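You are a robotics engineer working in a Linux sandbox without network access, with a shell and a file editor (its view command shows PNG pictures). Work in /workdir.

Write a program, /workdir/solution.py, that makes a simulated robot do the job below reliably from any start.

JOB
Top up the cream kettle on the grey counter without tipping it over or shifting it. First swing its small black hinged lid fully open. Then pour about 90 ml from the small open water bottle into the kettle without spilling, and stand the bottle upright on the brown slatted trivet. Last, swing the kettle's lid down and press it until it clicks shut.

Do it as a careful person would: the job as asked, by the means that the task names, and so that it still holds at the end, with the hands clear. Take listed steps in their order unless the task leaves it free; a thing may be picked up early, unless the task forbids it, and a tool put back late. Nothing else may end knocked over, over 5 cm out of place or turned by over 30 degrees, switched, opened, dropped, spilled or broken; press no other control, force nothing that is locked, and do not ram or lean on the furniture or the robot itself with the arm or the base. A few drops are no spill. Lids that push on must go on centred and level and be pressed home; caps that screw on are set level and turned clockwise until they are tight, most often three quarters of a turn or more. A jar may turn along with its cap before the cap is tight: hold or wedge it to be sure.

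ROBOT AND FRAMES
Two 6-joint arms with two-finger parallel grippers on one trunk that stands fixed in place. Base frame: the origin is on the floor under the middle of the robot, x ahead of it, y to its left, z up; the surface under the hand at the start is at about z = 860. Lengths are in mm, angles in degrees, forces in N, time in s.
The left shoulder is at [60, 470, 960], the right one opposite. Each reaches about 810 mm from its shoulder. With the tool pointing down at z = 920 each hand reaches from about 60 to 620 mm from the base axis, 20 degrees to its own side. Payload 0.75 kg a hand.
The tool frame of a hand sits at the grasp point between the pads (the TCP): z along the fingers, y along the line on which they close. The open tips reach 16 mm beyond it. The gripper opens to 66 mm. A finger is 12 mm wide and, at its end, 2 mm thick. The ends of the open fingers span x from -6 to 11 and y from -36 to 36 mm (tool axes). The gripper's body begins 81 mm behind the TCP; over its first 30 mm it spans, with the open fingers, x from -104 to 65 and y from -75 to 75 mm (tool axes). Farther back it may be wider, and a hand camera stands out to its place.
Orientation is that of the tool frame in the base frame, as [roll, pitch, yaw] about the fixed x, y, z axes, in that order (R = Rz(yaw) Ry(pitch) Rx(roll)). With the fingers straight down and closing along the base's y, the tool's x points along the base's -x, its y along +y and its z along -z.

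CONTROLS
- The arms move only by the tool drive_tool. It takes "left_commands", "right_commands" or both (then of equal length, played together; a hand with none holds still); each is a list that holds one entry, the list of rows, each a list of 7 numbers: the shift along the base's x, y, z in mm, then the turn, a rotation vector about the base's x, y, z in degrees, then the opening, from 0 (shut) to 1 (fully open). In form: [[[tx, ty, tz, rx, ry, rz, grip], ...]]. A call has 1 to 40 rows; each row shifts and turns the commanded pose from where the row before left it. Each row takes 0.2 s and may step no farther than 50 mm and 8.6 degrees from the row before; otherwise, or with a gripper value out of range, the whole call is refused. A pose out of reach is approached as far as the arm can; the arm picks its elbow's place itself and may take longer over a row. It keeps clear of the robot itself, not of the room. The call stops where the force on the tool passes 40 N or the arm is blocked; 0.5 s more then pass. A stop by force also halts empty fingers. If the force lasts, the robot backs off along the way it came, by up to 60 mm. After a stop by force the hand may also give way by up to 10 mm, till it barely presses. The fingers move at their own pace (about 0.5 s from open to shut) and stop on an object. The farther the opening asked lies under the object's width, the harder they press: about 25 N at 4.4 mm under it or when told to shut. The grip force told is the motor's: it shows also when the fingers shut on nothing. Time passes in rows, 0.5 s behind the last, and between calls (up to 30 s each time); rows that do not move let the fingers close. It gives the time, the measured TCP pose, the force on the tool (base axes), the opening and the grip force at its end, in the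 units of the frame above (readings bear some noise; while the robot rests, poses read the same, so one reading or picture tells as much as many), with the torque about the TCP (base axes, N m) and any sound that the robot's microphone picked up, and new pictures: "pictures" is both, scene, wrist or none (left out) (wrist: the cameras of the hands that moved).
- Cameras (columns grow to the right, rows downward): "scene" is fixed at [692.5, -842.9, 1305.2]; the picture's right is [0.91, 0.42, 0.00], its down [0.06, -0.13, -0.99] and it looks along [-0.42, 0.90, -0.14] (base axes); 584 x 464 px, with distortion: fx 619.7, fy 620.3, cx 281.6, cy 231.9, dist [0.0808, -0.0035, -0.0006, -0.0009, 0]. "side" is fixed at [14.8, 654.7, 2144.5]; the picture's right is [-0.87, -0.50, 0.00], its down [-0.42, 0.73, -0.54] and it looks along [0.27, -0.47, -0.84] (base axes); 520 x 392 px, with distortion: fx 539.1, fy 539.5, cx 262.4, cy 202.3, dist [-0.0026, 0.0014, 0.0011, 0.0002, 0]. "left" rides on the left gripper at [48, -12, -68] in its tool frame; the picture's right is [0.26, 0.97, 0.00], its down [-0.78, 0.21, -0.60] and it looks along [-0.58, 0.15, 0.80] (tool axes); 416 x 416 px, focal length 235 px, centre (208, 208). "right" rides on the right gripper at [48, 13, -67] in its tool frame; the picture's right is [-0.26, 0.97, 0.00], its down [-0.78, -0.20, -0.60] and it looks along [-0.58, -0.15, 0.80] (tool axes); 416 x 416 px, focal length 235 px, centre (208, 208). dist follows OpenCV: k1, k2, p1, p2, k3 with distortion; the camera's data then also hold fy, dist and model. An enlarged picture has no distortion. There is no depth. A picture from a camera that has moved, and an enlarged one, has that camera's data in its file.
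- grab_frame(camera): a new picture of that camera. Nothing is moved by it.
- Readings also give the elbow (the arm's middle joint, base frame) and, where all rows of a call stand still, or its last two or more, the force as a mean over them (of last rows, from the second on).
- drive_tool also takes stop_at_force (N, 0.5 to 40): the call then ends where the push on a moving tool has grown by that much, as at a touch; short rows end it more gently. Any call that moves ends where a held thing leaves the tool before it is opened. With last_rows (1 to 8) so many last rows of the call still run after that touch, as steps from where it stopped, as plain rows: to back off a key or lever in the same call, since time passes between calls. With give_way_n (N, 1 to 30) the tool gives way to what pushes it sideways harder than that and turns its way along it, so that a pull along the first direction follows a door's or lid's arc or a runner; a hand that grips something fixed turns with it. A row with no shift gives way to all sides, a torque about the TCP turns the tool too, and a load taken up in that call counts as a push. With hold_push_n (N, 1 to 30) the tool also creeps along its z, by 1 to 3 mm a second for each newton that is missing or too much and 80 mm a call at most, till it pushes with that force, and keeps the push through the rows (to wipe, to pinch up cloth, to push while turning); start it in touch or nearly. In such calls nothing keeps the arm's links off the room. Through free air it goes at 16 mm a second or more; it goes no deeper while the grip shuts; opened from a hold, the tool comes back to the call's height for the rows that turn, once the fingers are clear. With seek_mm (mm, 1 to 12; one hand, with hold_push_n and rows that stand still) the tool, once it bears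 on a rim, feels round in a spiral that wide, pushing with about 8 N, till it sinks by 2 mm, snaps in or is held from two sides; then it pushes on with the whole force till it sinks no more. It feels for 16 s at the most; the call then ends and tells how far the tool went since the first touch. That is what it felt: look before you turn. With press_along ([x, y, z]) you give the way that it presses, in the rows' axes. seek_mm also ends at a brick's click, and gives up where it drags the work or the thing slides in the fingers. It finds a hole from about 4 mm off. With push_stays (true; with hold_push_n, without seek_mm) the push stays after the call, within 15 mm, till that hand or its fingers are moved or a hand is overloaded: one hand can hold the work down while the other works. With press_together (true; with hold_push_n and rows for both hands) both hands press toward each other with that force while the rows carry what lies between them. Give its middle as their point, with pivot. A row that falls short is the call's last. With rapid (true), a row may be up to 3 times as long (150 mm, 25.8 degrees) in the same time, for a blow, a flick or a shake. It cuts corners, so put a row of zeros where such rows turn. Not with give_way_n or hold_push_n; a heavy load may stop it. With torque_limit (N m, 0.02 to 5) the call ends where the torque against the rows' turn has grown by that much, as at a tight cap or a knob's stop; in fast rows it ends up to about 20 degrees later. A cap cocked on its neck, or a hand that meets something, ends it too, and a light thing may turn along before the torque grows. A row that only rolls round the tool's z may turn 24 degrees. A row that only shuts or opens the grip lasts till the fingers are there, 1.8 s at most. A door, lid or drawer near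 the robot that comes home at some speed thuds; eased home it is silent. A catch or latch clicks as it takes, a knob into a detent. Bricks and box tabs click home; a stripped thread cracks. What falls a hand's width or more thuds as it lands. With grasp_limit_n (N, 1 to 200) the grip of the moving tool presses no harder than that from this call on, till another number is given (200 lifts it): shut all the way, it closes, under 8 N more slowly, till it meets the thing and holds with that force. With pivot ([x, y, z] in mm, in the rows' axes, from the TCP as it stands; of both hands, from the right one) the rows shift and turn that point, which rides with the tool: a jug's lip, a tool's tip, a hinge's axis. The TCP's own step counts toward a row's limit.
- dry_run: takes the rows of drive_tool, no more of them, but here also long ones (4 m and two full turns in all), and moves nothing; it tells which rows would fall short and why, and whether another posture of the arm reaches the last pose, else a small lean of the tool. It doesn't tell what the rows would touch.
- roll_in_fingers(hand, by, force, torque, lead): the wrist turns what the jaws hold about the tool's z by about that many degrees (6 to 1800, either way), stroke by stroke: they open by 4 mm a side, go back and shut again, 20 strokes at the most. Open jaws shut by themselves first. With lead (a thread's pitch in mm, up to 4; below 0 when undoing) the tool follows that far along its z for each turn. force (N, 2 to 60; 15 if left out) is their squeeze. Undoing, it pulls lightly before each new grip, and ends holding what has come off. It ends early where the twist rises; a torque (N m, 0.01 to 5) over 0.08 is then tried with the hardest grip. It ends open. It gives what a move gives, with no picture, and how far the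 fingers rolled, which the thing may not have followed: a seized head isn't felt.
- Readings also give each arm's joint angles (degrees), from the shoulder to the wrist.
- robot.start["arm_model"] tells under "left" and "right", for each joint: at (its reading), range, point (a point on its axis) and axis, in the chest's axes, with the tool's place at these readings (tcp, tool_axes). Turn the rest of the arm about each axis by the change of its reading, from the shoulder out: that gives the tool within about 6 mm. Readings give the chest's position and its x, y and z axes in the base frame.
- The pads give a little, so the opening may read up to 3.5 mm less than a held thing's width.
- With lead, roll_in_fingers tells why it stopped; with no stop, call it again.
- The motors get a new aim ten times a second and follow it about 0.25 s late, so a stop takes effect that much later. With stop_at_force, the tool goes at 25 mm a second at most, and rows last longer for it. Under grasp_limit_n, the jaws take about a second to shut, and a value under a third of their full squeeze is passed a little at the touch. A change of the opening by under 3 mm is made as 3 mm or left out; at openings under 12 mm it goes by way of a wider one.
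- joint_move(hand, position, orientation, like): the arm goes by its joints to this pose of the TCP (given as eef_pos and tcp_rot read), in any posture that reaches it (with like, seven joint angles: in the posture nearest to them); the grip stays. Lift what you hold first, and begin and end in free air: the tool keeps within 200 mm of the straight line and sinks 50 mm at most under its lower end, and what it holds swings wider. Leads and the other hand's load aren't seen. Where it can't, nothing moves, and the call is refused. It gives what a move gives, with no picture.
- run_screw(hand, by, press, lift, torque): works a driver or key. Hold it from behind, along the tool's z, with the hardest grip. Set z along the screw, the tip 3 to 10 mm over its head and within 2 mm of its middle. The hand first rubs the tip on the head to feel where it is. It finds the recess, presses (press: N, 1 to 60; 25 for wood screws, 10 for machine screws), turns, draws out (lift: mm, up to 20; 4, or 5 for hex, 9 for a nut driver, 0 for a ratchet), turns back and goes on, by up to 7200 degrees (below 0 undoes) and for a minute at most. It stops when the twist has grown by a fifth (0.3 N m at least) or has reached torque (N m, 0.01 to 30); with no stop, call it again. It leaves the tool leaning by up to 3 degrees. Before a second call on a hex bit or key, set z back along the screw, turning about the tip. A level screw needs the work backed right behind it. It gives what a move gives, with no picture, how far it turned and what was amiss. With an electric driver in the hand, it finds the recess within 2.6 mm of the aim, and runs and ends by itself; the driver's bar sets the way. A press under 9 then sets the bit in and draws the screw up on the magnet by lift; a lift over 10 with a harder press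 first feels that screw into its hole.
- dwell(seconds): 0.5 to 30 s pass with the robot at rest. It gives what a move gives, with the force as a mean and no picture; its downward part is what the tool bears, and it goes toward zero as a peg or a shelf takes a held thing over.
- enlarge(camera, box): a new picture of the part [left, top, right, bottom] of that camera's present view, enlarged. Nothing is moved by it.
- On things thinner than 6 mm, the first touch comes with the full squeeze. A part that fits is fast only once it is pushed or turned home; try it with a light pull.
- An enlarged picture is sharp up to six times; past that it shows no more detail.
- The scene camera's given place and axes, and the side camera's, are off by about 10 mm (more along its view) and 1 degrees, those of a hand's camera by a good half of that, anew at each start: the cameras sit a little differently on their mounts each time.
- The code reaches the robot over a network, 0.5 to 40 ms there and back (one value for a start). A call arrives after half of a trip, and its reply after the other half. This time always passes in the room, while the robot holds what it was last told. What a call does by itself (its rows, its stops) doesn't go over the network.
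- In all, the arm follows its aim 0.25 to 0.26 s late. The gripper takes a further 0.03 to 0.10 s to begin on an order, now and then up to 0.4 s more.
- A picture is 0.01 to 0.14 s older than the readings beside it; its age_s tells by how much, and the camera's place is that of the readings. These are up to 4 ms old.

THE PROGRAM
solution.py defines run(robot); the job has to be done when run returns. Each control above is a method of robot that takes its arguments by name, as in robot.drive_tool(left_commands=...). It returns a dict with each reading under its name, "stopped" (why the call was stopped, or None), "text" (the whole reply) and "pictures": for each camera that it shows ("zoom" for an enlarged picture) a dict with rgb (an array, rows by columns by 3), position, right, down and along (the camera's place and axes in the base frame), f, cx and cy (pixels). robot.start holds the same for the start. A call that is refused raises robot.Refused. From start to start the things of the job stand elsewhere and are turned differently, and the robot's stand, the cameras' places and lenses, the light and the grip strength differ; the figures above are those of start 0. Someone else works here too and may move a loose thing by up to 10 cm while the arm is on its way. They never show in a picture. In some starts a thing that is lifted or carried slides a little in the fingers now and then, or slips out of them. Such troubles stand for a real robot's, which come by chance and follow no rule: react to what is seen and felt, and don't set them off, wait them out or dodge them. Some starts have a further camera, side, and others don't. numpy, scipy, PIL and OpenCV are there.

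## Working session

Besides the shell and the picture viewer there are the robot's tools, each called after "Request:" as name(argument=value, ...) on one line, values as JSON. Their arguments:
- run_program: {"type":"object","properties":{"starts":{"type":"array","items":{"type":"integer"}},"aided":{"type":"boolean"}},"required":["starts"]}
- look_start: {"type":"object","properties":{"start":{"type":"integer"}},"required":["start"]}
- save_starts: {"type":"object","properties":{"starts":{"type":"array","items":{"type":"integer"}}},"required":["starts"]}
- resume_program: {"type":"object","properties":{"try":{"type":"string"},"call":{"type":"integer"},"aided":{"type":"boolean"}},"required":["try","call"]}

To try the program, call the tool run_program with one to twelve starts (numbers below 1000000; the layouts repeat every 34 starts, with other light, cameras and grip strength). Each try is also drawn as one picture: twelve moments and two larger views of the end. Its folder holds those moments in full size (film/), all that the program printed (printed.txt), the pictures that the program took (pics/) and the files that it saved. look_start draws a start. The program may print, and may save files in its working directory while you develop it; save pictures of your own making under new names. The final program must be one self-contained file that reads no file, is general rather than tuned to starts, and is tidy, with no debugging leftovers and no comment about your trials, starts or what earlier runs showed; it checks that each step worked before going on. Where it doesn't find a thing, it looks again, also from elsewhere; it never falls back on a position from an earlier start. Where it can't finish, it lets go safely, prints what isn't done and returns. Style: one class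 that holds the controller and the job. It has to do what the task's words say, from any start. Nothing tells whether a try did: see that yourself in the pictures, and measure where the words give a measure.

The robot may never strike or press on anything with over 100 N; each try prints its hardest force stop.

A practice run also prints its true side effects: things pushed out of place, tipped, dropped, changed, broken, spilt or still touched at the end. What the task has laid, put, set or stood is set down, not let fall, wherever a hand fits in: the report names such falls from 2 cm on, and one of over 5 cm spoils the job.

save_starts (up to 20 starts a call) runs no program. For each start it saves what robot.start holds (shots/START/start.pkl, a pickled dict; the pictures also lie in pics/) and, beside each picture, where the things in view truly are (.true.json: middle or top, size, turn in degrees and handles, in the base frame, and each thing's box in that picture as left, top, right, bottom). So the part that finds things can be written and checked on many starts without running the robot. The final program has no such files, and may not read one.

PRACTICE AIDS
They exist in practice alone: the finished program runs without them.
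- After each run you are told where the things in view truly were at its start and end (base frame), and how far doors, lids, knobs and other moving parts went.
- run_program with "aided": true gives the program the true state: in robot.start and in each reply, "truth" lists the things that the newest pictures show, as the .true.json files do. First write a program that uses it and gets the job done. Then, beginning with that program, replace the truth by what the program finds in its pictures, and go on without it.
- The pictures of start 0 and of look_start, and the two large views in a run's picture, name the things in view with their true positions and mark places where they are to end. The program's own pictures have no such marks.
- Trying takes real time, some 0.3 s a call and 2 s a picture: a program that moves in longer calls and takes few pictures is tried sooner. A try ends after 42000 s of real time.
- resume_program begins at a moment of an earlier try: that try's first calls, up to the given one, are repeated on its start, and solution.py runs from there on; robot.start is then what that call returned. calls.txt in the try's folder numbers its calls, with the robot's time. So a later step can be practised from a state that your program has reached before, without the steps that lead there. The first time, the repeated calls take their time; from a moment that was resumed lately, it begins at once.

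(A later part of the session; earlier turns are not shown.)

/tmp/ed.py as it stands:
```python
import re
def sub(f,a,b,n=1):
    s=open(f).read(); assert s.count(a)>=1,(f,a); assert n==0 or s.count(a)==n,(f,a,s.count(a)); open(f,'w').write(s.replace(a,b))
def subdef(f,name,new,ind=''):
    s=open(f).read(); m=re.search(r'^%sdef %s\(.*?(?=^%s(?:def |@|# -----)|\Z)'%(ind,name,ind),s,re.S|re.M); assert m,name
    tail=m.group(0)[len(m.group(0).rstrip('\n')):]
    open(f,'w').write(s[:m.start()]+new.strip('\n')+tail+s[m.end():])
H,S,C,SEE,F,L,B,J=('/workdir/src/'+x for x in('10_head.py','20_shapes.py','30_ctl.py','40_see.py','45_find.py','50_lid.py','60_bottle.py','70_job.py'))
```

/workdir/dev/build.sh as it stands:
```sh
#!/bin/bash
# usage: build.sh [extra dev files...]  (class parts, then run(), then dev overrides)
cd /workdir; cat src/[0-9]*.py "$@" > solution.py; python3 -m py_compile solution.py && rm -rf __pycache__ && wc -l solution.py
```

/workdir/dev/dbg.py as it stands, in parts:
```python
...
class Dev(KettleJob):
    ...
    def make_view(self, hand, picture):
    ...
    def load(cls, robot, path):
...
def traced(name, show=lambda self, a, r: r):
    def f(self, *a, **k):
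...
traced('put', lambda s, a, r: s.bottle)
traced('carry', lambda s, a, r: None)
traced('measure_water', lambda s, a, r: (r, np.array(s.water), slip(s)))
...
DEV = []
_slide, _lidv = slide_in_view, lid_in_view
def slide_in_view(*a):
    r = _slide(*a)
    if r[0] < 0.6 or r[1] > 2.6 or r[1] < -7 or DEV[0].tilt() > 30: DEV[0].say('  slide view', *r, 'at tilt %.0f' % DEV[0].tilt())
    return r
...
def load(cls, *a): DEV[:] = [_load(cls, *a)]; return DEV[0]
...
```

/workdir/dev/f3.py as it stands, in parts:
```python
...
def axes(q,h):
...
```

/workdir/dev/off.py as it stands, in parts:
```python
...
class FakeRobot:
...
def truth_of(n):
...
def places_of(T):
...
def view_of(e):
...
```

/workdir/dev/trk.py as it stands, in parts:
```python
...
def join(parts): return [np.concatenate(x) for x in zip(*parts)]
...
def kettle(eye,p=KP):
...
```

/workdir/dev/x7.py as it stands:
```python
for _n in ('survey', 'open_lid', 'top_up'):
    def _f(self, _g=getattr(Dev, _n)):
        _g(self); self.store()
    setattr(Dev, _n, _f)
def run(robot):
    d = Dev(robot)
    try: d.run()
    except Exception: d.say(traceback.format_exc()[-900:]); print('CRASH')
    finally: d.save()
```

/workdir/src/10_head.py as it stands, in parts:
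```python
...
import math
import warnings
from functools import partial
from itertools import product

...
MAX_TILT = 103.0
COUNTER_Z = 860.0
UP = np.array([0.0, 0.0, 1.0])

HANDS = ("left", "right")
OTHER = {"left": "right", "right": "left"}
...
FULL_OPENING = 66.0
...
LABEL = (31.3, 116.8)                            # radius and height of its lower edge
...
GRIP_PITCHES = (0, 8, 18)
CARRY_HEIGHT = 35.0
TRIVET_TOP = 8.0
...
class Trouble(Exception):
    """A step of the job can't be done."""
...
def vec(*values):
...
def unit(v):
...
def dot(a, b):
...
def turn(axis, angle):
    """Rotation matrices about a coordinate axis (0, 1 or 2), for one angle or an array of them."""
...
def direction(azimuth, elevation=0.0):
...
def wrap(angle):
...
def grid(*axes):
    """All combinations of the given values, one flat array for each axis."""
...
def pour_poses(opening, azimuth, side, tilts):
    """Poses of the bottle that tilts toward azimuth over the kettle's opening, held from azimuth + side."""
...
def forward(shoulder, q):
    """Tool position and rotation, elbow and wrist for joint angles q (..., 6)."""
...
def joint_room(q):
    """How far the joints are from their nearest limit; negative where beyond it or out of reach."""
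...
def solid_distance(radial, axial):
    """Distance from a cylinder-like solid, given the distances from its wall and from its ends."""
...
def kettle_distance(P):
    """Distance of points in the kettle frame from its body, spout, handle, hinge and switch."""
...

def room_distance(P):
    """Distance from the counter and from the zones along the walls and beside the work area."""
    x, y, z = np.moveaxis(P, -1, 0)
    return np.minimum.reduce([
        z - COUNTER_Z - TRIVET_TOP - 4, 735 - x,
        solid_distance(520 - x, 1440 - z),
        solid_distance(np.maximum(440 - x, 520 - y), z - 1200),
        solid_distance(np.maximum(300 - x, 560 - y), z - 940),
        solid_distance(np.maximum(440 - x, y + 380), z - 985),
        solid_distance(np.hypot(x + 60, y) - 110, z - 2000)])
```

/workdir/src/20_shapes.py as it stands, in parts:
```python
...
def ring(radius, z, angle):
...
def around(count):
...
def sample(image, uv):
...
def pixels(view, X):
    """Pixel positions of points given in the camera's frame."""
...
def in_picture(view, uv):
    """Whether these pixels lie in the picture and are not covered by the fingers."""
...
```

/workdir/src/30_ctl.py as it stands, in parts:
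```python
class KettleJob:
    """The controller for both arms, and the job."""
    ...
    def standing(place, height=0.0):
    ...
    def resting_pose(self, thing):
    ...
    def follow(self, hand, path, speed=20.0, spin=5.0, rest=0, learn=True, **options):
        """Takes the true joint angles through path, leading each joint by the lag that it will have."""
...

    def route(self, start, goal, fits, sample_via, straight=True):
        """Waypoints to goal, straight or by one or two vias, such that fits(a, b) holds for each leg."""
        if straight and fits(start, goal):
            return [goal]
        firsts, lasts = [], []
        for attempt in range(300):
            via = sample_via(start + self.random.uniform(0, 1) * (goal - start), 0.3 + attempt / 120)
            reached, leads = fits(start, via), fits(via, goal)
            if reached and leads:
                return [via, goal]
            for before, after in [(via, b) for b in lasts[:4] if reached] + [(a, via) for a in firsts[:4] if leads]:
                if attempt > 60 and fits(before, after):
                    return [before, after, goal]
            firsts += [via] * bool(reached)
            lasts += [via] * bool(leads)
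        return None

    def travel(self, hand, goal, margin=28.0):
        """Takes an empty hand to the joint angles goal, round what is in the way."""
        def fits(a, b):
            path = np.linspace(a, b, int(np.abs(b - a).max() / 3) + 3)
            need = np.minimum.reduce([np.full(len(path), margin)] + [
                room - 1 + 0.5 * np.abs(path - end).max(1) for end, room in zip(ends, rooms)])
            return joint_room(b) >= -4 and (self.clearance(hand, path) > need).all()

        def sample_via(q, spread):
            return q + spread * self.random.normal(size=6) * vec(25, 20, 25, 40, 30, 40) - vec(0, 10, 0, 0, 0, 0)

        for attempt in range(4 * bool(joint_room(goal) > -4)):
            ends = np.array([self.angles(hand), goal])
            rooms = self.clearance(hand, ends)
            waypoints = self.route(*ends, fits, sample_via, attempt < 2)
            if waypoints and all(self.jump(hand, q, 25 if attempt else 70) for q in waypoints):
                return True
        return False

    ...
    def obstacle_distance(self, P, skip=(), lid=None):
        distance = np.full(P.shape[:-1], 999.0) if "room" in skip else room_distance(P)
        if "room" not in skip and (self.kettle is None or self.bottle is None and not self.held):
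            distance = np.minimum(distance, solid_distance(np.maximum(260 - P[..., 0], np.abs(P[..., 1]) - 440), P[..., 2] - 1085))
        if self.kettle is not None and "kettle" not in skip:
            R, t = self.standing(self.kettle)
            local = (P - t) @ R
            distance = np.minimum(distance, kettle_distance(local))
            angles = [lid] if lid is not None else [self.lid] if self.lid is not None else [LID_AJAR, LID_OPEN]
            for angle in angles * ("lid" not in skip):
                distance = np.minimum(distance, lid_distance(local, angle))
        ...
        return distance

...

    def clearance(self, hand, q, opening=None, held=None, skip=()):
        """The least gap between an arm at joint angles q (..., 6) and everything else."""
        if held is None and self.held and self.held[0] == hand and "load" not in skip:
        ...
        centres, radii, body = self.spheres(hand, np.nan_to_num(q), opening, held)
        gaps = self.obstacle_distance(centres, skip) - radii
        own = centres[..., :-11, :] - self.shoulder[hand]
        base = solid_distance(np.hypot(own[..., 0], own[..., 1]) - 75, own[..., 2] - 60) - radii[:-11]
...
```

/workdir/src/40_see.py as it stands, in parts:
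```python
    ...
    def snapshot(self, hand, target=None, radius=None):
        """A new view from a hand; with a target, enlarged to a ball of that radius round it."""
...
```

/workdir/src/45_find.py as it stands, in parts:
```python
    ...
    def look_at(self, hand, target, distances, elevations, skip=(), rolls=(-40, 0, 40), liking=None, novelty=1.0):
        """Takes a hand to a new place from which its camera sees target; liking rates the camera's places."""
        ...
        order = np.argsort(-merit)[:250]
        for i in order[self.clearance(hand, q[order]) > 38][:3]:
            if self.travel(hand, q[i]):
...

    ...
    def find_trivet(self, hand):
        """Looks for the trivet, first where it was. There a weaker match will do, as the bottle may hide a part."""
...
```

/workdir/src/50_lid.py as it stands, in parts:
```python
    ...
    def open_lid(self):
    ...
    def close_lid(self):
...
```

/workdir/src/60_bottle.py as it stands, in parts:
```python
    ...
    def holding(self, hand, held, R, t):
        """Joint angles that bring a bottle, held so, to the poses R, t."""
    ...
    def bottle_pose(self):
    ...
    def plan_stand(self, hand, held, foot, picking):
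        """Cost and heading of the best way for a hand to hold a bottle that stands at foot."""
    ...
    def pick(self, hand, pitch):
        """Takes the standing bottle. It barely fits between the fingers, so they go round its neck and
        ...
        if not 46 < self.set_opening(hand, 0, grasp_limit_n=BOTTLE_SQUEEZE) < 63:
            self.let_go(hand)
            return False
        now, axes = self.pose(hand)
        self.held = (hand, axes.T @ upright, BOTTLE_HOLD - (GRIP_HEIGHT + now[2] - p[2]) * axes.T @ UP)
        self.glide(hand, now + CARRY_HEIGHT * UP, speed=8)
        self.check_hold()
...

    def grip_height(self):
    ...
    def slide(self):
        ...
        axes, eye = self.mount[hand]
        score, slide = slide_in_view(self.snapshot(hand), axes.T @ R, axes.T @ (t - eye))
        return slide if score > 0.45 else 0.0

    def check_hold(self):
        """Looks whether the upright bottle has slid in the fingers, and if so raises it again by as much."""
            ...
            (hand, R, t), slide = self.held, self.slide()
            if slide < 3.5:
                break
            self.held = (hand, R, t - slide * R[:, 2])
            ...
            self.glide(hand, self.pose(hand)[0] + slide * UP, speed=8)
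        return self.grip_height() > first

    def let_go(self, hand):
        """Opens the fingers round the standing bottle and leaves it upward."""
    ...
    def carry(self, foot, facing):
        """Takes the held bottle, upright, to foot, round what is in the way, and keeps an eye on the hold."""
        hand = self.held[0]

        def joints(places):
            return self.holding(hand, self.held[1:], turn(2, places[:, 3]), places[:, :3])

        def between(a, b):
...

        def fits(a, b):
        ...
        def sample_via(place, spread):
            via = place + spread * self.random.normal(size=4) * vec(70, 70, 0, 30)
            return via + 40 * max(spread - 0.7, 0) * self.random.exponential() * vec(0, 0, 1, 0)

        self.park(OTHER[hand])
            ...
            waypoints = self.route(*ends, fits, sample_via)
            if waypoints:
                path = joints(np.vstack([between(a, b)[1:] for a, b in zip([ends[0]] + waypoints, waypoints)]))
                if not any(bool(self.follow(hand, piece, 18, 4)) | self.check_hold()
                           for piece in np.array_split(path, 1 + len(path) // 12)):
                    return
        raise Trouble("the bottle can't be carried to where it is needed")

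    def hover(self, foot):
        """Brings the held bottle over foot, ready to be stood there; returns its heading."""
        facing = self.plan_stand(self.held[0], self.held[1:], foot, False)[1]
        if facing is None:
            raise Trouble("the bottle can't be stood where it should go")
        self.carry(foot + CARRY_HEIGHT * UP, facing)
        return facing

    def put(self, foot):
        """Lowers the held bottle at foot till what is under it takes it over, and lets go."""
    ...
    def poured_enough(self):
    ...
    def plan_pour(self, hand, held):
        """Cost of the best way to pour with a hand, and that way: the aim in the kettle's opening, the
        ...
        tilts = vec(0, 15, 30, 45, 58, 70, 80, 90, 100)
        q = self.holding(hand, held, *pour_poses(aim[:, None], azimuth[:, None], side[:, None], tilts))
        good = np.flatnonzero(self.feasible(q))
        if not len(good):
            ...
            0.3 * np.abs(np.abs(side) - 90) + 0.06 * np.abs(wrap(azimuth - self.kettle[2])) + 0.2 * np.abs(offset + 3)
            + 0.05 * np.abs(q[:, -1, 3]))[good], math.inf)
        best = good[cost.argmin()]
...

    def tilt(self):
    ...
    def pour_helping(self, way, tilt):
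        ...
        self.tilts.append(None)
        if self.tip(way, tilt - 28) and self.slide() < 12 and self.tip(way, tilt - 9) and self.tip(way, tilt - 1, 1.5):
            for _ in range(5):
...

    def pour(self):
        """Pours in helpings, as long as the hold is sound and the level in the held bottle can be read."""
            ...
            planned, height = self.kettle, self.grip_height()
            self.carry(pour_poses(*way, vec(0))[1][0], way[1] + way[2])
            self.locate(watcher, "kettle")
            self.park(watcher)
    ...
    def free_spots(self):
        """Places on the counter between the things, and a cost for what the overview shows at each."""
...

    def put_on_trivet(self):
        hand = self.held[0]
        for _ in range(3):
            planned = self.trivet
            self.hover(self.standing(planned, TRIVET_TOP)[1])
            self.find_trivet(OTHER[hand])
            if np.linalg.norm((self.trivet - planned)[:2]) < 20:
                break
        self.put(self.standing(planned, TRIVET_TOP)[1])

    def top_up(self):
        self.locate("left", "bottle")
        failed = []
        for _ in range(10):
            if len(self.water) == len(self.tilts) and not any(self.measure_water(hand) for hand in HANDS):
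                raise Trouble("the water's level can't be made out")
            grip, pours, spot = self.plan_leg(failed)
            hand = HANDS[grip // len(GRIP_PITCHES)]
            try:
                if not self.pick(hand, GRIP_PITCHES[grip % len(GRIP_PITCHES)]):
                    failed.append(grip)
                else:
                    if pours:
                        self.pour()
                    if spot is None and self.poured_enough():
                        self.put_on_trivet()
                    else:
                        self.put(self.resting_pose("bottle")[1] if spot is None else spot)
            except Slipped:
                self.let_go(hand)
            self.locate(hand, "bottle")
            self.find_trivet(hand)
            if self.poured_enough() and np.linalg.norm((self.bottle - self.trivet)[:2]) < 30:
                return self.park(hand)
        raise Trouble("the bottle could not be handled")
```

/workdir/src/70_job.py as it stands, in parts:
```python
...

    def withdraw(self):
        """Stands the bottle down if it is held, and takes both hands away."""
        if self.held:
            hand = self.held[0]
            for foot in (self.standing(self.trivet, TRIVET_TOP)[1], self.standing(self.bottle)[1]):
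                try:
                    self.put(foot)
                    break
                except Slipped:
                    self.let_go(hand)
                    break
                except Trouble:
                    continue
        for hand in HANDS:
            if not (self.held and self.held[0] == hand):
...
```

```bash
cd /workdir; python3 - <<'E'
exec(open('/tmp/ed.py').read())
subdef(S,'slide_in_view','''
def slide_in_view(view, R, t, slides):
    """The score of the best of these slides down from the pose R, t in the camera's frame, and that slide.
    The holding hand's camera sees all of the label's lower edge from below, the far half through the wall."""
    rgb = cv2.GaussianBlur(np.asarray(view["rgb"], np.float32), (0, 0), 1.2) + 7
    dark, orange = -np.log(rgb.mean(2)) / 0.4, np.log(rgb[..., 0] / rgb[..., 2]) / 0.2
    slide, depth = grid(slides, np.arange(-12, 13, 2))
    edge = ring(*LABEL, around(72))
    facing = dot(ring(1, 0, around(72)), unit(-R.T @ t - edge))
    X = (edge + np.c_[depth - 2, 0 * depth, -slide][:, None]) @ R.T + t
    uv = pixels(view, X)
    normal = unit(np.gradient(uv, axis=1)[..., ::-1] * (1, -1))
    normal *= np.sign(dot(normal, pixels(view, X + R[:, 2]) - uv))[..., None]
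    seen, scores = in_picture(view, uv), -0.004 * np.abs(depth)
    for image, half in ((dark, facing < -0.25), (orange, facing < -0.25), (orange, facing > 0.25)):
        contrast = np.tanh(sample(image, uv + 3 * normal) - sample(image, uv - 3 * normal))
        scores += (contrast * seen * half).sum(1) / np.maximum((seen * half).sum(1), 12) / 3
    return scores.max(), slide[scores.argmax()]
''')
sub(B,'''        score, slide = slide_in_view(self.snapshot(hand), axes.T @ R, axes.T @ (t - eye))
        return slide if score > 0.45 else 0.0''','''        slides = np.arange(80, 160) - self.grip_height()
        score, slide = slide_in_view(self.snapshot(hand), axes.T @ R, axes.T @ (t - eye), slides)
        return slide if score > 0.35 else 0.0''')
sub(B,"            if slide < 3.5:\n","            if abs(slide) < 5:\n")
sub(B,"return self.grip_height() > first","return self.grip_height() != first")
sub(B,"self.slide() < 12","abs(self.slide()) < 12")
sub('/workdir/dev/dbg.py',"if r[0] < 0.6 or r[1] > 2.6 or r[1] < -7 or DEV[0].tilt() > 30:","if r[0] < 0.45 or abs(r[1]) > 5:")
E
cat > /tmp/s7.py <<'E'
exec(open('/workdir/dev/off.py').read()); import time
D=pickle.load(open('/tmp/holds.pkl','rb')); r=[]; t0=time.time()
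for d in D:
    v=view_of(dict(d['e'],pic=dict(rgb=d['rgb']))); s=slide_in_view(v,d['R'],d['t']-d['gh']*d['R'][:,2],np.arange(80,160)-d['gh']); r.append((s[0],s[1]+d['gh']-d['true']))
    if abs(r[-1][1])>6 or s[0]<.42: print(d['run'],d['n'],np.array(r[-1]),d['true'],d['tilt'])
print(np.std(r,0),np.mean(r,0),(time.time()-t0)/len(D))
E
python3 /tmp/s7.py
cat > /tmp/c1.py <<'E'
exec(open('/workdir/dev/off.py').read())
for run in ('026_start103','026_start106'):
    st=sorted(glob.glob(f'runs/{run}/state*.pkl'),key=lambda f:int(f.split('state')[1][:-4]))[-1]
    d=KettleJob(FakeRobot(0)); d.__dict__.update(pickle.load(open(st,'rb')))
    L=[e for e in pickle.load(open(f'runs/{run}/log.pkl','rb')) if e['held']]; 
    for e in L: print(e['n'],e['tag'],e['view']['hand'][0],e['view']['q'].round(),(e['poses']['right'][1]@e['held'][2]+e['poses']['right'][0]).round(),end=' ; ')
    e=L[0]; d.held=e['held']; d.kettle=e['kettle']; d.bottle=e['bottle']; c,way=d.plan_pour('right',d.held[1:]); R,t=pour_poses(*way,vec(0)); q=d.holding('right',d.held[1:],R,t)
    print('\n',run,d.kettle,'cost',c,way,'start foot',t,'facing',wrap(way[1]+way[2]),'q',q)
E
python3 /tmp/c1.py
```

```text
025_start39/ 137 [ 0.37 -3.85] 142.85059785402098 5
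025_start39/ 139 [ 0.38 -1.99] 142.9947570585778 6
026_start112 184 [0.4 2.5] 92.50097981761556 64
026_start118 151 [0.28 2.56] 96.43790472808992 65
[0.1  1.87] [ 0.73 -1.02] 0.0364270728278625
140 check_hold r [ 52.  46.  70.  15. -26. -16.] [515.  86. 899.] ; 142 check_hold r [ 56.  20. 105.  34. -39. -29.] [441. -22. 952.] ; 144 check_hold r [ 63. -14. 133.  54. -42. -47.] [ 341. -153. 1021.] ; 146 check_hold r [ 86. -50. 142.  89. -60. -91.] [ 243. -284. 1094.] ; 148 check_hold r [ 86. -50. 141.  90. -60. -92.] [ 243. -283. 1094.] ; 150 check_hold r [ 71. -19. 136.  50. -37. -45.] [ 274. -124. 1025.] ; 152 check_hold r [ 66.  11. 115.  10. -35. -10.] [299.  25. 964.] ; 154 check_hold r [ 63.  41.  78. -28. -30.  22.] [328. 171. 903.] ; 156 check_hold r [ 63.  39.  77. -30. -29.  24.] [328. 172. 909.] ; 158 check_hold r [ 64.  40.  77. -30. -29.  24.] [324. 174. 901.] ; 160 check_hold r [ 63.  41.  78. -28. -31.  22.] [328. 171. 888.] ; 
 026_start103 [ 520.38 -150.07 -150.52] cost 16.4566496552356 (array([ 515.16, -153.02, 1056.  ]), np.float64(-240.5207199474573), np.float64(-90.0)) start foot [[ 594.39 -293.18 1008.  ]] facing 29.479280052542663 q [[ 12.57   9.95 108.01 -33.21 -32.3   29.01]]
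138 check_hold r [ 46.  49.  63.  45. -28. -37.] [608.  11. 897.] ; 140 check_hold r [ 48.  37.  86.  19. -33. -13.] [523.  16. 901.] ; 142 check_hold r [ 52.  29. 102.   2. -39.   1.] [439.  20. 901.] ; 144 check_hold r [ 52.  30. 102.   3. -40.   1.] [440.  18. 887.] ; 
 026_start106 [ 551.17 -236.37  154.58] cost 4.631901499309246 (array([ 553.88, -237.66, 1056.  ]), np.float64(124.58239097123365), np.float64(-90.0)) start foot [[ 645.26 -370.21 1008.  ]] facing 34.58239097123365 q [[ -1.21  18.4   95.36 -60.15 -42.07  52.65]]
```

```bash
cd /workdir; python3 - <<'E'
exec(open('/tmp/ed.py').read())
I='    '
subdef(C,'route','''
    def route(self, start, goal, fits, sample_via, straight=True):
        """Waypoints to goal such that fits(a, b) holds for each leg. Trees of ways grow from both ends."""
        if straight and fits(start, goal):
            return [goal]
        trees = [[start]], [[goal]]
        for attempt in range(700):
            if attempt < 80 or attempt % 3 == 2:
                via = sample_via(start + self.random.uniform() * (goal - start), min(0.3 + attempt / 120, 2.5))
            else:
                tree = trees[attempt % 3]
                via = sample_via(tree[self.random.integers(len(tree))][-1], 1.0)
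            if not fits(via, via):
                continue
            links = []
            for tree in trees:
                ways = tree[:1] + sorted(tree[1:], key=lambda way: np.linalg.norm(way[-1] - via))[:2 * (attempt > 60)]
                links.append(next((way for way in ways if fits(way[-1], via)), None))
                tree += [links[-1] + [via]] if links[-1] else []
            if all(links):
                points, index = links[0] + [via] + links[1][::-1], 0
                while index < len(points) - 2:
                    if len(points) > 3 and fits(points[index], points[index + 2]):
                        del points[index + 1]
                    else:
                        index += 1
                return points[1:]
        return None
''',I)
sub(C,"for attempt in range(4 * bool(joint_room(goal) > -4)):","for attempt in range(4 * bool(joint_room(goal) > -4)):")
sub(C,'''            if waypoints and all(self.jump(hand, q, 25 if attempt else 70) for q in waypoints):
                return True
''','''            if waypoints is None and attempt:
                break
            if waypoints and all(self.jump(hand, q, 25 if attempt else 70) for q in waypoints):
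                return True
''')
sub(B,'''        """Takes the held bottle, upright, to foot, round what is in the way, and keeps an eye on the hold."""''','''        """Takes the held bottle, upright, to foot, round what is in the way, and keeps an eye on the hold.
        Returns whether it got there."""''')
sub(B,'''            via = place + spread * self.random.normal(size=4) * vec(70, 70, 0, 30)
            return via + 40 * max(spread - 0.7, 0) * self.random.exponential() * vec(0, 0, 1, 0)
''','''            via = place + spread * self.random.normal(size=4) * vec(70, 70, 50 * (spread > 0.7), 30)
            return np.maximum(via, (-999, -999, ends[:, 2].min(), -999))
''')
sub(B,'''            if waypoints:
                path = joints(np.vstack([between(a, b)[1:] for a, b in zip([ends[0]] + waypoints, waypoints)]))
                if not any(bool(self.follow(hand, piece, 18, 4)) | self.check_hold()
                           for piece in np.array_split(path, 1 + len(path) // 12)):
                    return
        raise Trouble("the bottle can't be carried to where it is needed")
''','''            if waypoints is None:
                break
            path = joints(np.vstack([between(a, b)[1:] for a, b in zip([ends[0]] + waypoints, waypoints)]))
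            if not any(bool(self.follow(hand, piece, 18, 4)) | self.check_hold()
                       for piece in np.array_split(path, 1 + len(path) // 12)):
                return True
        return False
''')
subdef(B,'hover','''
    def hover(self, foot):
        """Brings the held bottle over foot, ready to be stood there; returns its heading, or None."""
        facing = self.plan_stand(self.held[0], self.held[1:], foot, False)[1]
        return facing if facing is not None and self.carry(foot + CARRY_HEIGHT * UP, facing) else None
''',I)
sub(B,'''        hand = self.held[0]
        R = turn(2, self.hover(foot))
''','''        hand, facing = self.held[0], self.hover(foot)
        if facing is None:
            return False
        R = turn(2, facing)
''')
sub(B,'''                break
        self.let_go(hand)

    # ---''','''                break
        self.let_go(hand)
        return True

    # ---''')
sub(B,'''            self.carry(pour_poses(*way, vec(0))[1][0], way[1] + way[2])
''','''            if not self.carry(pour_poses(*way, vec(0))[1][0], way[1] + way[2]):
                return
''')
sub(B,'''        q = self.holding(hand, held, *pour_poses(aim[:, None], azimuth[:, None], side[:, None], tilts))
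''','''        axes, feet = pour_poses(aim[:, None], azimuth[:, None], side[:, None], tilts)
        q = self.holding(hand, held, axes, feet)
        approach = np.linspace(self.bottle_pose()[1], feet[:, 0], 20)[..., :2]
        detour = 0.03 * np.linalg.norm(approach[-1] - approach[0], axis=1) + 0.25 * np.maximum(
            140 - np.linalg.norm(approach - t[:2], axis=2).min(0), 0)
''')
sub(B,"            + 0.05 * np.abs(q[:, -1, 3]))[good], math.inf)","            + 0.05 * np.abs(q[:, -1, 3]) + detour)[good], math.inf)")
subdef(B,'put_on_trivet','''
    def put_on_trivet(self):
        """Stands the held bottle on the trivet, once the free hand has seen that it is still there."""
        for _ in range(3):
            foot = self.standing(self.trivet, TRIVET_TOP)[1]
            if self.hover(foot) is None:
                return False
            self.find_trivet(OTHER[self.held[0]])
            if np.linalg.norm((self.trivet - foot)[:2]) < 20:
                break
        return self.put(foot)

    def do_leg(self, hand, pitch, pours, spot):
        """Picks, pours and puts as planned; returns whether that went well. If not, the bottle goes back."""
        if not self.pick(hand, pitch):
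            return False
        helpings = len(self.tilts)
        if pours:
            self.pour()
        if pours and len(self.tilts) == helpings:
            done = False
        elif spot is None:
            done = self.poured_enough() and self.put_on_trivet()
        else:
            done = self.put(spot)
        if not done and not self.put_aside():
            raise Trouble("the bottle can't be stood anywhere")
        return done

    def put_aside(self):
        """Stands the held bottle where it was taken from, or else on a free spot."""
        spots, cost = self.free_spots()
        return any(self.put(foot) for foot in [self.resting_pose("bottle")[1], *spots[np.argsort(cost)[:4]]])
''',I)
sub(B,'''                if not self.pick(hand, GRIP_PITCHES[grip % len(GRIP_PITCHES)]):
                    failed.append(grip)
                else:
                    if pours:
                        self.pour()
                    if spot is None and self.poured_enough():
                        self.put_on_trivet()
                    else:
                        self.put(self.resting_pose("bottle")[1] if spot is None else spot)
''','''                if not self.do_leg(hand, GRIP_PITCHES[grip % len(GRIP_PITCHES)], pours, spot):
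                    failed.append(grip)
''')
subdef(J,'withdraw','''
    def withdraw(self):
        """Stands the bottle down if it is held, and takes both hands away."""
        with suppress(Trouble, self.robot.Refused):
            try:
                if self.held:
                    self.put_aside()
            except Slipped:
                self.let_go(self.held[0])
        for hand in HANDS:
            if not (self.held and self.held[0] == hand):
                self.set_opening(hand, FULL_OPENING)
                self.travel(hand, self.home[hand])
''',I)
sub(H,"import warnings\n","import warnings\nfrom contextlib import suppress\n")
E
cat > dev/ksim.py <<'E'
"""kinematic dry run of the whole job: perfect perception"""
exec(open('/workdir/dev/off.py').read()); import time, traceback
class Sim(KettleJob):
    def __init__(s,n,seed):
        s.q=None; super().__init__(FakeRobot(n)); s.q=dict(s.command); s.random=np.random.default_rng(seed); s.notes=[]; s.length=0; s.high=0
        s.kettle,s.bottle,s.trivet=places_of(truth_of(n)); s.overview=s.make_view('left',s.robot.start['pictures']['left']); s.overview['images'][0][:]=100; s.vol=150.
        if seed:
            r=np.random.default_rng(seed+100*n)
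            while True:
                P=[p.copy() for p in (s.kettle,s.bottle,s.trivet)]; k=r.choice([0,1,1,1,2]); P[k][:2]+=direction(r.uniform(0,360))[:2]*r.uniform(40,100)
                R,t=s.standing(P[0])
                if kettle_distance((np.r_[P[1][:2],960]-t)@R)>55 and np.linalg.norm((P[1]-P[2])[:2])>120 and np.linalg.norm((P[0]-P[2])[:2])>165 and 290<P[k][0]<665: break
            s.kettle,s.bottle,s.trivet=P; s.notes.append('KBT'[k]+str(P[k][:2].astype(int)))
    def motor_angles(s,h): return KettleJob.motor_angles(s,h) if s.q is None else s.q[h].copy()
    def lag_band(s,h,q): return np.zeros((2,6))
    def call(s,*a,**k): return {'stopped':None}
    def send(s,h,commands,*a,**k):
        assert np.isfinite(commands).all()
        if s.held and s.held[0]==h: P=forward(s.shoulder[h],np.array([s.q[h]]+list(commands)))[0]; s.length+=np.linalg.norm(np.diff(P,axis=0),axis=1).sum()*(s.tilt()<5 and len(commands)>4 and s.carrying); s.high=max(s.high,P[:,2].max()*s.carrying)
        s.q[h]=s.command[h]=np.array(commands[-1])
    carrying=False
    def carry(s,*a):
        s.carrying=True; r=super().carry(*a); s.carrying=False
        if not r: s.notes.append('NOCARRY')
        return r
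    def bear(s,*a): return True
    def jump(s,h,q,piece): s.q[h]=s.command[h]=q.copy(); return True
    def set_opening(s,h,o,**k): s.opening[h]=o; return 54 if k else 18
    def snapshot(s,h,*a): return None
    def sight(s,view,thing,*a,**k): return s.resting_pose(thing)
    def slide(s): return 0.
    def travel(s,h,*a):
        r=super().travel(h,*a)
        if not r: s.notes.append('notravel')
        return r
    def close_in(s,*a):
        r=super().close_in(*a)
        if r is None: s.notes.append('NOCLOSE')
        return r
    def search_trivet(s,v): return 1,s.trivet
    def measure_lid(s,h,expected): s.look_at(h,s.standing(s.kettle,190)[1],(280,350,430),(14,20),("kettle",)) or s.notes.append('NOLIDLOOK'); return expected
    def measure_water(s,h):
        R,t=s.bottle_pose(); n=sum(s.look_at(h,t+45*UP,(250,320,400,500,620,750),e+vec(-3,3),("bottle",),novelty=.6) for e in (14,22,30))
        if n<2: s.notes.append('look%d'%n)
        if n: s.water.append(s.vol)
        return n>0
    def pour_helping(s,way,tilt):
        super().pour_helping(way,tilt); s.vol-=45*(s.tilts[-1] is not None); s.notes.append('p(%d,%d)'%(wrap(way[1]-s.kettle[2]),way[2])) if len(s.tilts)==1 else 0
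    def do_leg(s,h,pitch,pours,spot): s.notes.append('%s%d'%(h[0],pitch)); r=super().do_leg(h,pitch,pours,spot); r or s.notes.append('LEGFAIL'); return r
seed=int(sys.argv[1])
for n in map(int,sys.argv[2:]) if sys.argv[2:] else range(34):
    d=Sim(n,seed); t0=time.time()
    try: d.open_lid(); d.top_up(); d.close_lid(); r='ok'
    except Trouble as e: r='TROUBLE '+str(e)
    except Exception: r=traceback.format_exc()[-500:]
    print(n,r,' '.join(d.notes),'L%d z%d %.0fs'%(d.length,d.high,time.time()-t0),flush=True)
E
export OMP_NUM_THREADS=1; (timeout 570 python3 dev/ksim.py 0 $(seq 0 16) > /tmp/a.txt 2>&1 & timeout 570 python3 dev/ksim.py 0 $(seq 17 33) > /tmp/b.txt 2>&1; wait); cat /tmp/a.txt /tmp/b.txt
```

```text
0 ok l0 p(-30,-90) L919 z1106 4s
1 ok r0 p(80,90) L396 z1106 5s
2 ok l8 r8 p(-20,-90) l8 L1749 z1137 14s
3 ok r0 p(90,90) l8 L614 z1106 10s
4 ok r0 p(-20,-90) L1790 z1168 5s
5 ok r8 p(-60,90) l8 L677 z1105 12s
6 ok r8 p(20,90) l8 L516 z1105 8s
7 ok l0 p(-90,-90) L966 z1106 6s
8 ok l0 p(-40,-90) L1008 z1106 4s
9 ok r8 p(10,90) l8 L837 z1105 9s
10 ok l8 r0 p(-100,100) L1132 z1106 6s
11 ok r0 p(-60,90) L530 z1106 6s
12 ok l0 p(30,90) L821 z1106 4s
13 ok l0 p(30,90) L372 z1106 3s
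14 ok l0 p(30,90) L626 z1106 5s
15 ok l8 p(-40,90) L458 z1105 5s
16 ok l0 p(80,100) L366 z1106 3s
17 ok l8 p(30,-90) L790 z1105 4s
18 ok l0 p(-80,-100) L541 z1106 4s
19 ok l0 p(80,90) L450 z1106 6s
20 ok r0 p(-70,90) l0 L562 z1106 5s
21 ok r0 p(80,90) L601 z1106 6s
22 ok l8 p(-30,90) L485 z1105 4s
23 ok l0 p(30,90) L749 z1106 5s
24 ok l8 p(-40,90) L713 z1105 5s
25 ok r0 p(-100,100) L544 z1106 5s
26 ok l0 p(10,90) L429 z1106 4s
27 ok l8 r0 p(-80,-90) l8 L1555 z1106 10s
28 ok l8 p(-10,90) L585 z1105 4s
29 ok r8 p(-20,-90) l8 L1125 z1105 9s
30 ok r0 p(-50,90) l8 L684 z1106 7s
31 ok l0 p(90,90) L592 z1106 5s
32 ok l0 p(-30,-90) L950 z1106 5s
33 ok l0 p(-40,-100) L1049 z1106 5s
```

```bash
cd /workdir; export OMP_NUM_THREADS=1; (for s in 1 2; do timeout 285 python3 dev/ksim.py $s; done > /tmp/a.txt 2>&1 & for s in 3 4; do timeout 285 python3 dev/ksim.py $s; done > /tmp/b.txt 2>&1; wait); cat /tmp/a.txt /tmp/b.txt | wc -l; cat /tmp/a.txt /tmp/b.txt | grep -E 'TROUBLE|NO|LEGFAIL|look|notravel|Error|z1[2-9]|L[2-9][0-9]{3}'
```

```text
136
4 ok B[569  35] r0 p(-20,-90) L1932 z1241 4s
4 ok B[654 -14] l0 r0 p(-20,-90) L2072 z1293 5s
7 ok T[364  17] l0 p(-90,-90) L1095 z1226 5s
4 ok T[388  32] r0 p(-20,-90) L2109 z1336 5s
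12 TROUBLE no hand can do it with the bottle where it stands B[589 485] L0 z0 3s
```

```bash
cd /workdir; python3 - <<'E'
exec(open('/tmp/ed.py').read())
subdef(H,'room_distance','''
def room_distance(P, left):
    """Distance from the counter and from the zones along the walls and beside the work area, which ends at y = left."""
    x, y, z = np.moveaxis(P, -1, 0)
    return np.minimum.reduce([
        z - COUNTER_Z - TRIVET_TOP - 4, 735 - x,
        solid_distance(520 - x, 1440 - z),
        solid_distance(np.maximum(440 - x, left - y), z - 1200),
        solid_distance(np.maximum(300 - x, left + 40 - y), z - 940),
        solid_distance(np.maximum(440 - x, y + 380), z - 985),
        solid_distance(np.hypot(x + 60, y) - 110, z - 2000)])
''')
sub(C,'''        distance = np.full(P.shape[:-1], 999.0) if "room" in skip else room_distance(P)
''','''        left = max([520] + [place[1] + 140 for place in (self.bottle, self.trivet) if place is not None])
        distance = np.full(P.shape[:-1], 999.0) if "room" in skip else room_distance(P, left)
''')
sub(C,'''    def clearance(self, hand, q, opening=None, held=None, skip=()):
        """The least gap between an arm at joint angles q (..., 6) and everything else."""''','''    def clearance(self, hand, q, opening=None, held=None, skip=(), floor=COUNTER_Z):
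        """The least gap between an arm at joint angles q (..., 6) and everything else."""''')
sub(C,"gaps = self.obstacle_distance(centres, skip) - radii\n        own","gaps = np.minimum(self.obstacle_distance(centres, skip), centres[..., 2] - floor) - radii\n        own")
sub(C,"(self.clearance(hand, path) > need)","(self.clearance(hand, path, floor=CLUTTER_Z) > need)")
sub(C,"rooms = self.clearance(hand, ends)","rooms = self.clearance(hand, ends, floor=CLUTTER_Z)")
sub(F,"self.clearance(hand, q[order]) > 38","self.clearance(hand, q[order], floor=CLUTTER_Z) > 38")
sub(H,"COUNTER_Z = 860.0\n","COUNTER_Z = 860.0\nCLUTTER_Z = 900.0                                # empty hands keep well above this on their way\n")
D='/workdir/dev/dbg.py'
sub(D,"traced('carry', lambda s, a, r: None)","traced('carry', lambda s, a, r: None if r else 'FAILED')\ntraced('do_leg', lambda s, a, r: None if r else 'FAILED')")
E
export OMP_NUM_THREADS=1; (timeout 400 python3 dev/ksim.py 0 > /tmp/a.txt 2>&1 & timeout 400 python3 dev/ksim.py 4 > /tmp/b.txt 2>&1; wait); cat /tmp/a.txt /tmp/b.txt | wc -l; cat /tmp/a.txt /tmp/b.txt | grep -E 'TROUBLE|NO|LEGFAIL|look|notravel|Error|z1[2-9]|L[2-9][0-9]{3}'; dev/build.sh dev/dbg.py dev/x7.py
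```

```text
68
2 ok T[432 243] l8 r8 p(-20,-90) l8 L2041 z1257 11s
4 ok T[388  32] r0 p(-20,-90) L2109 z1336 6s
2060 solution.py
```

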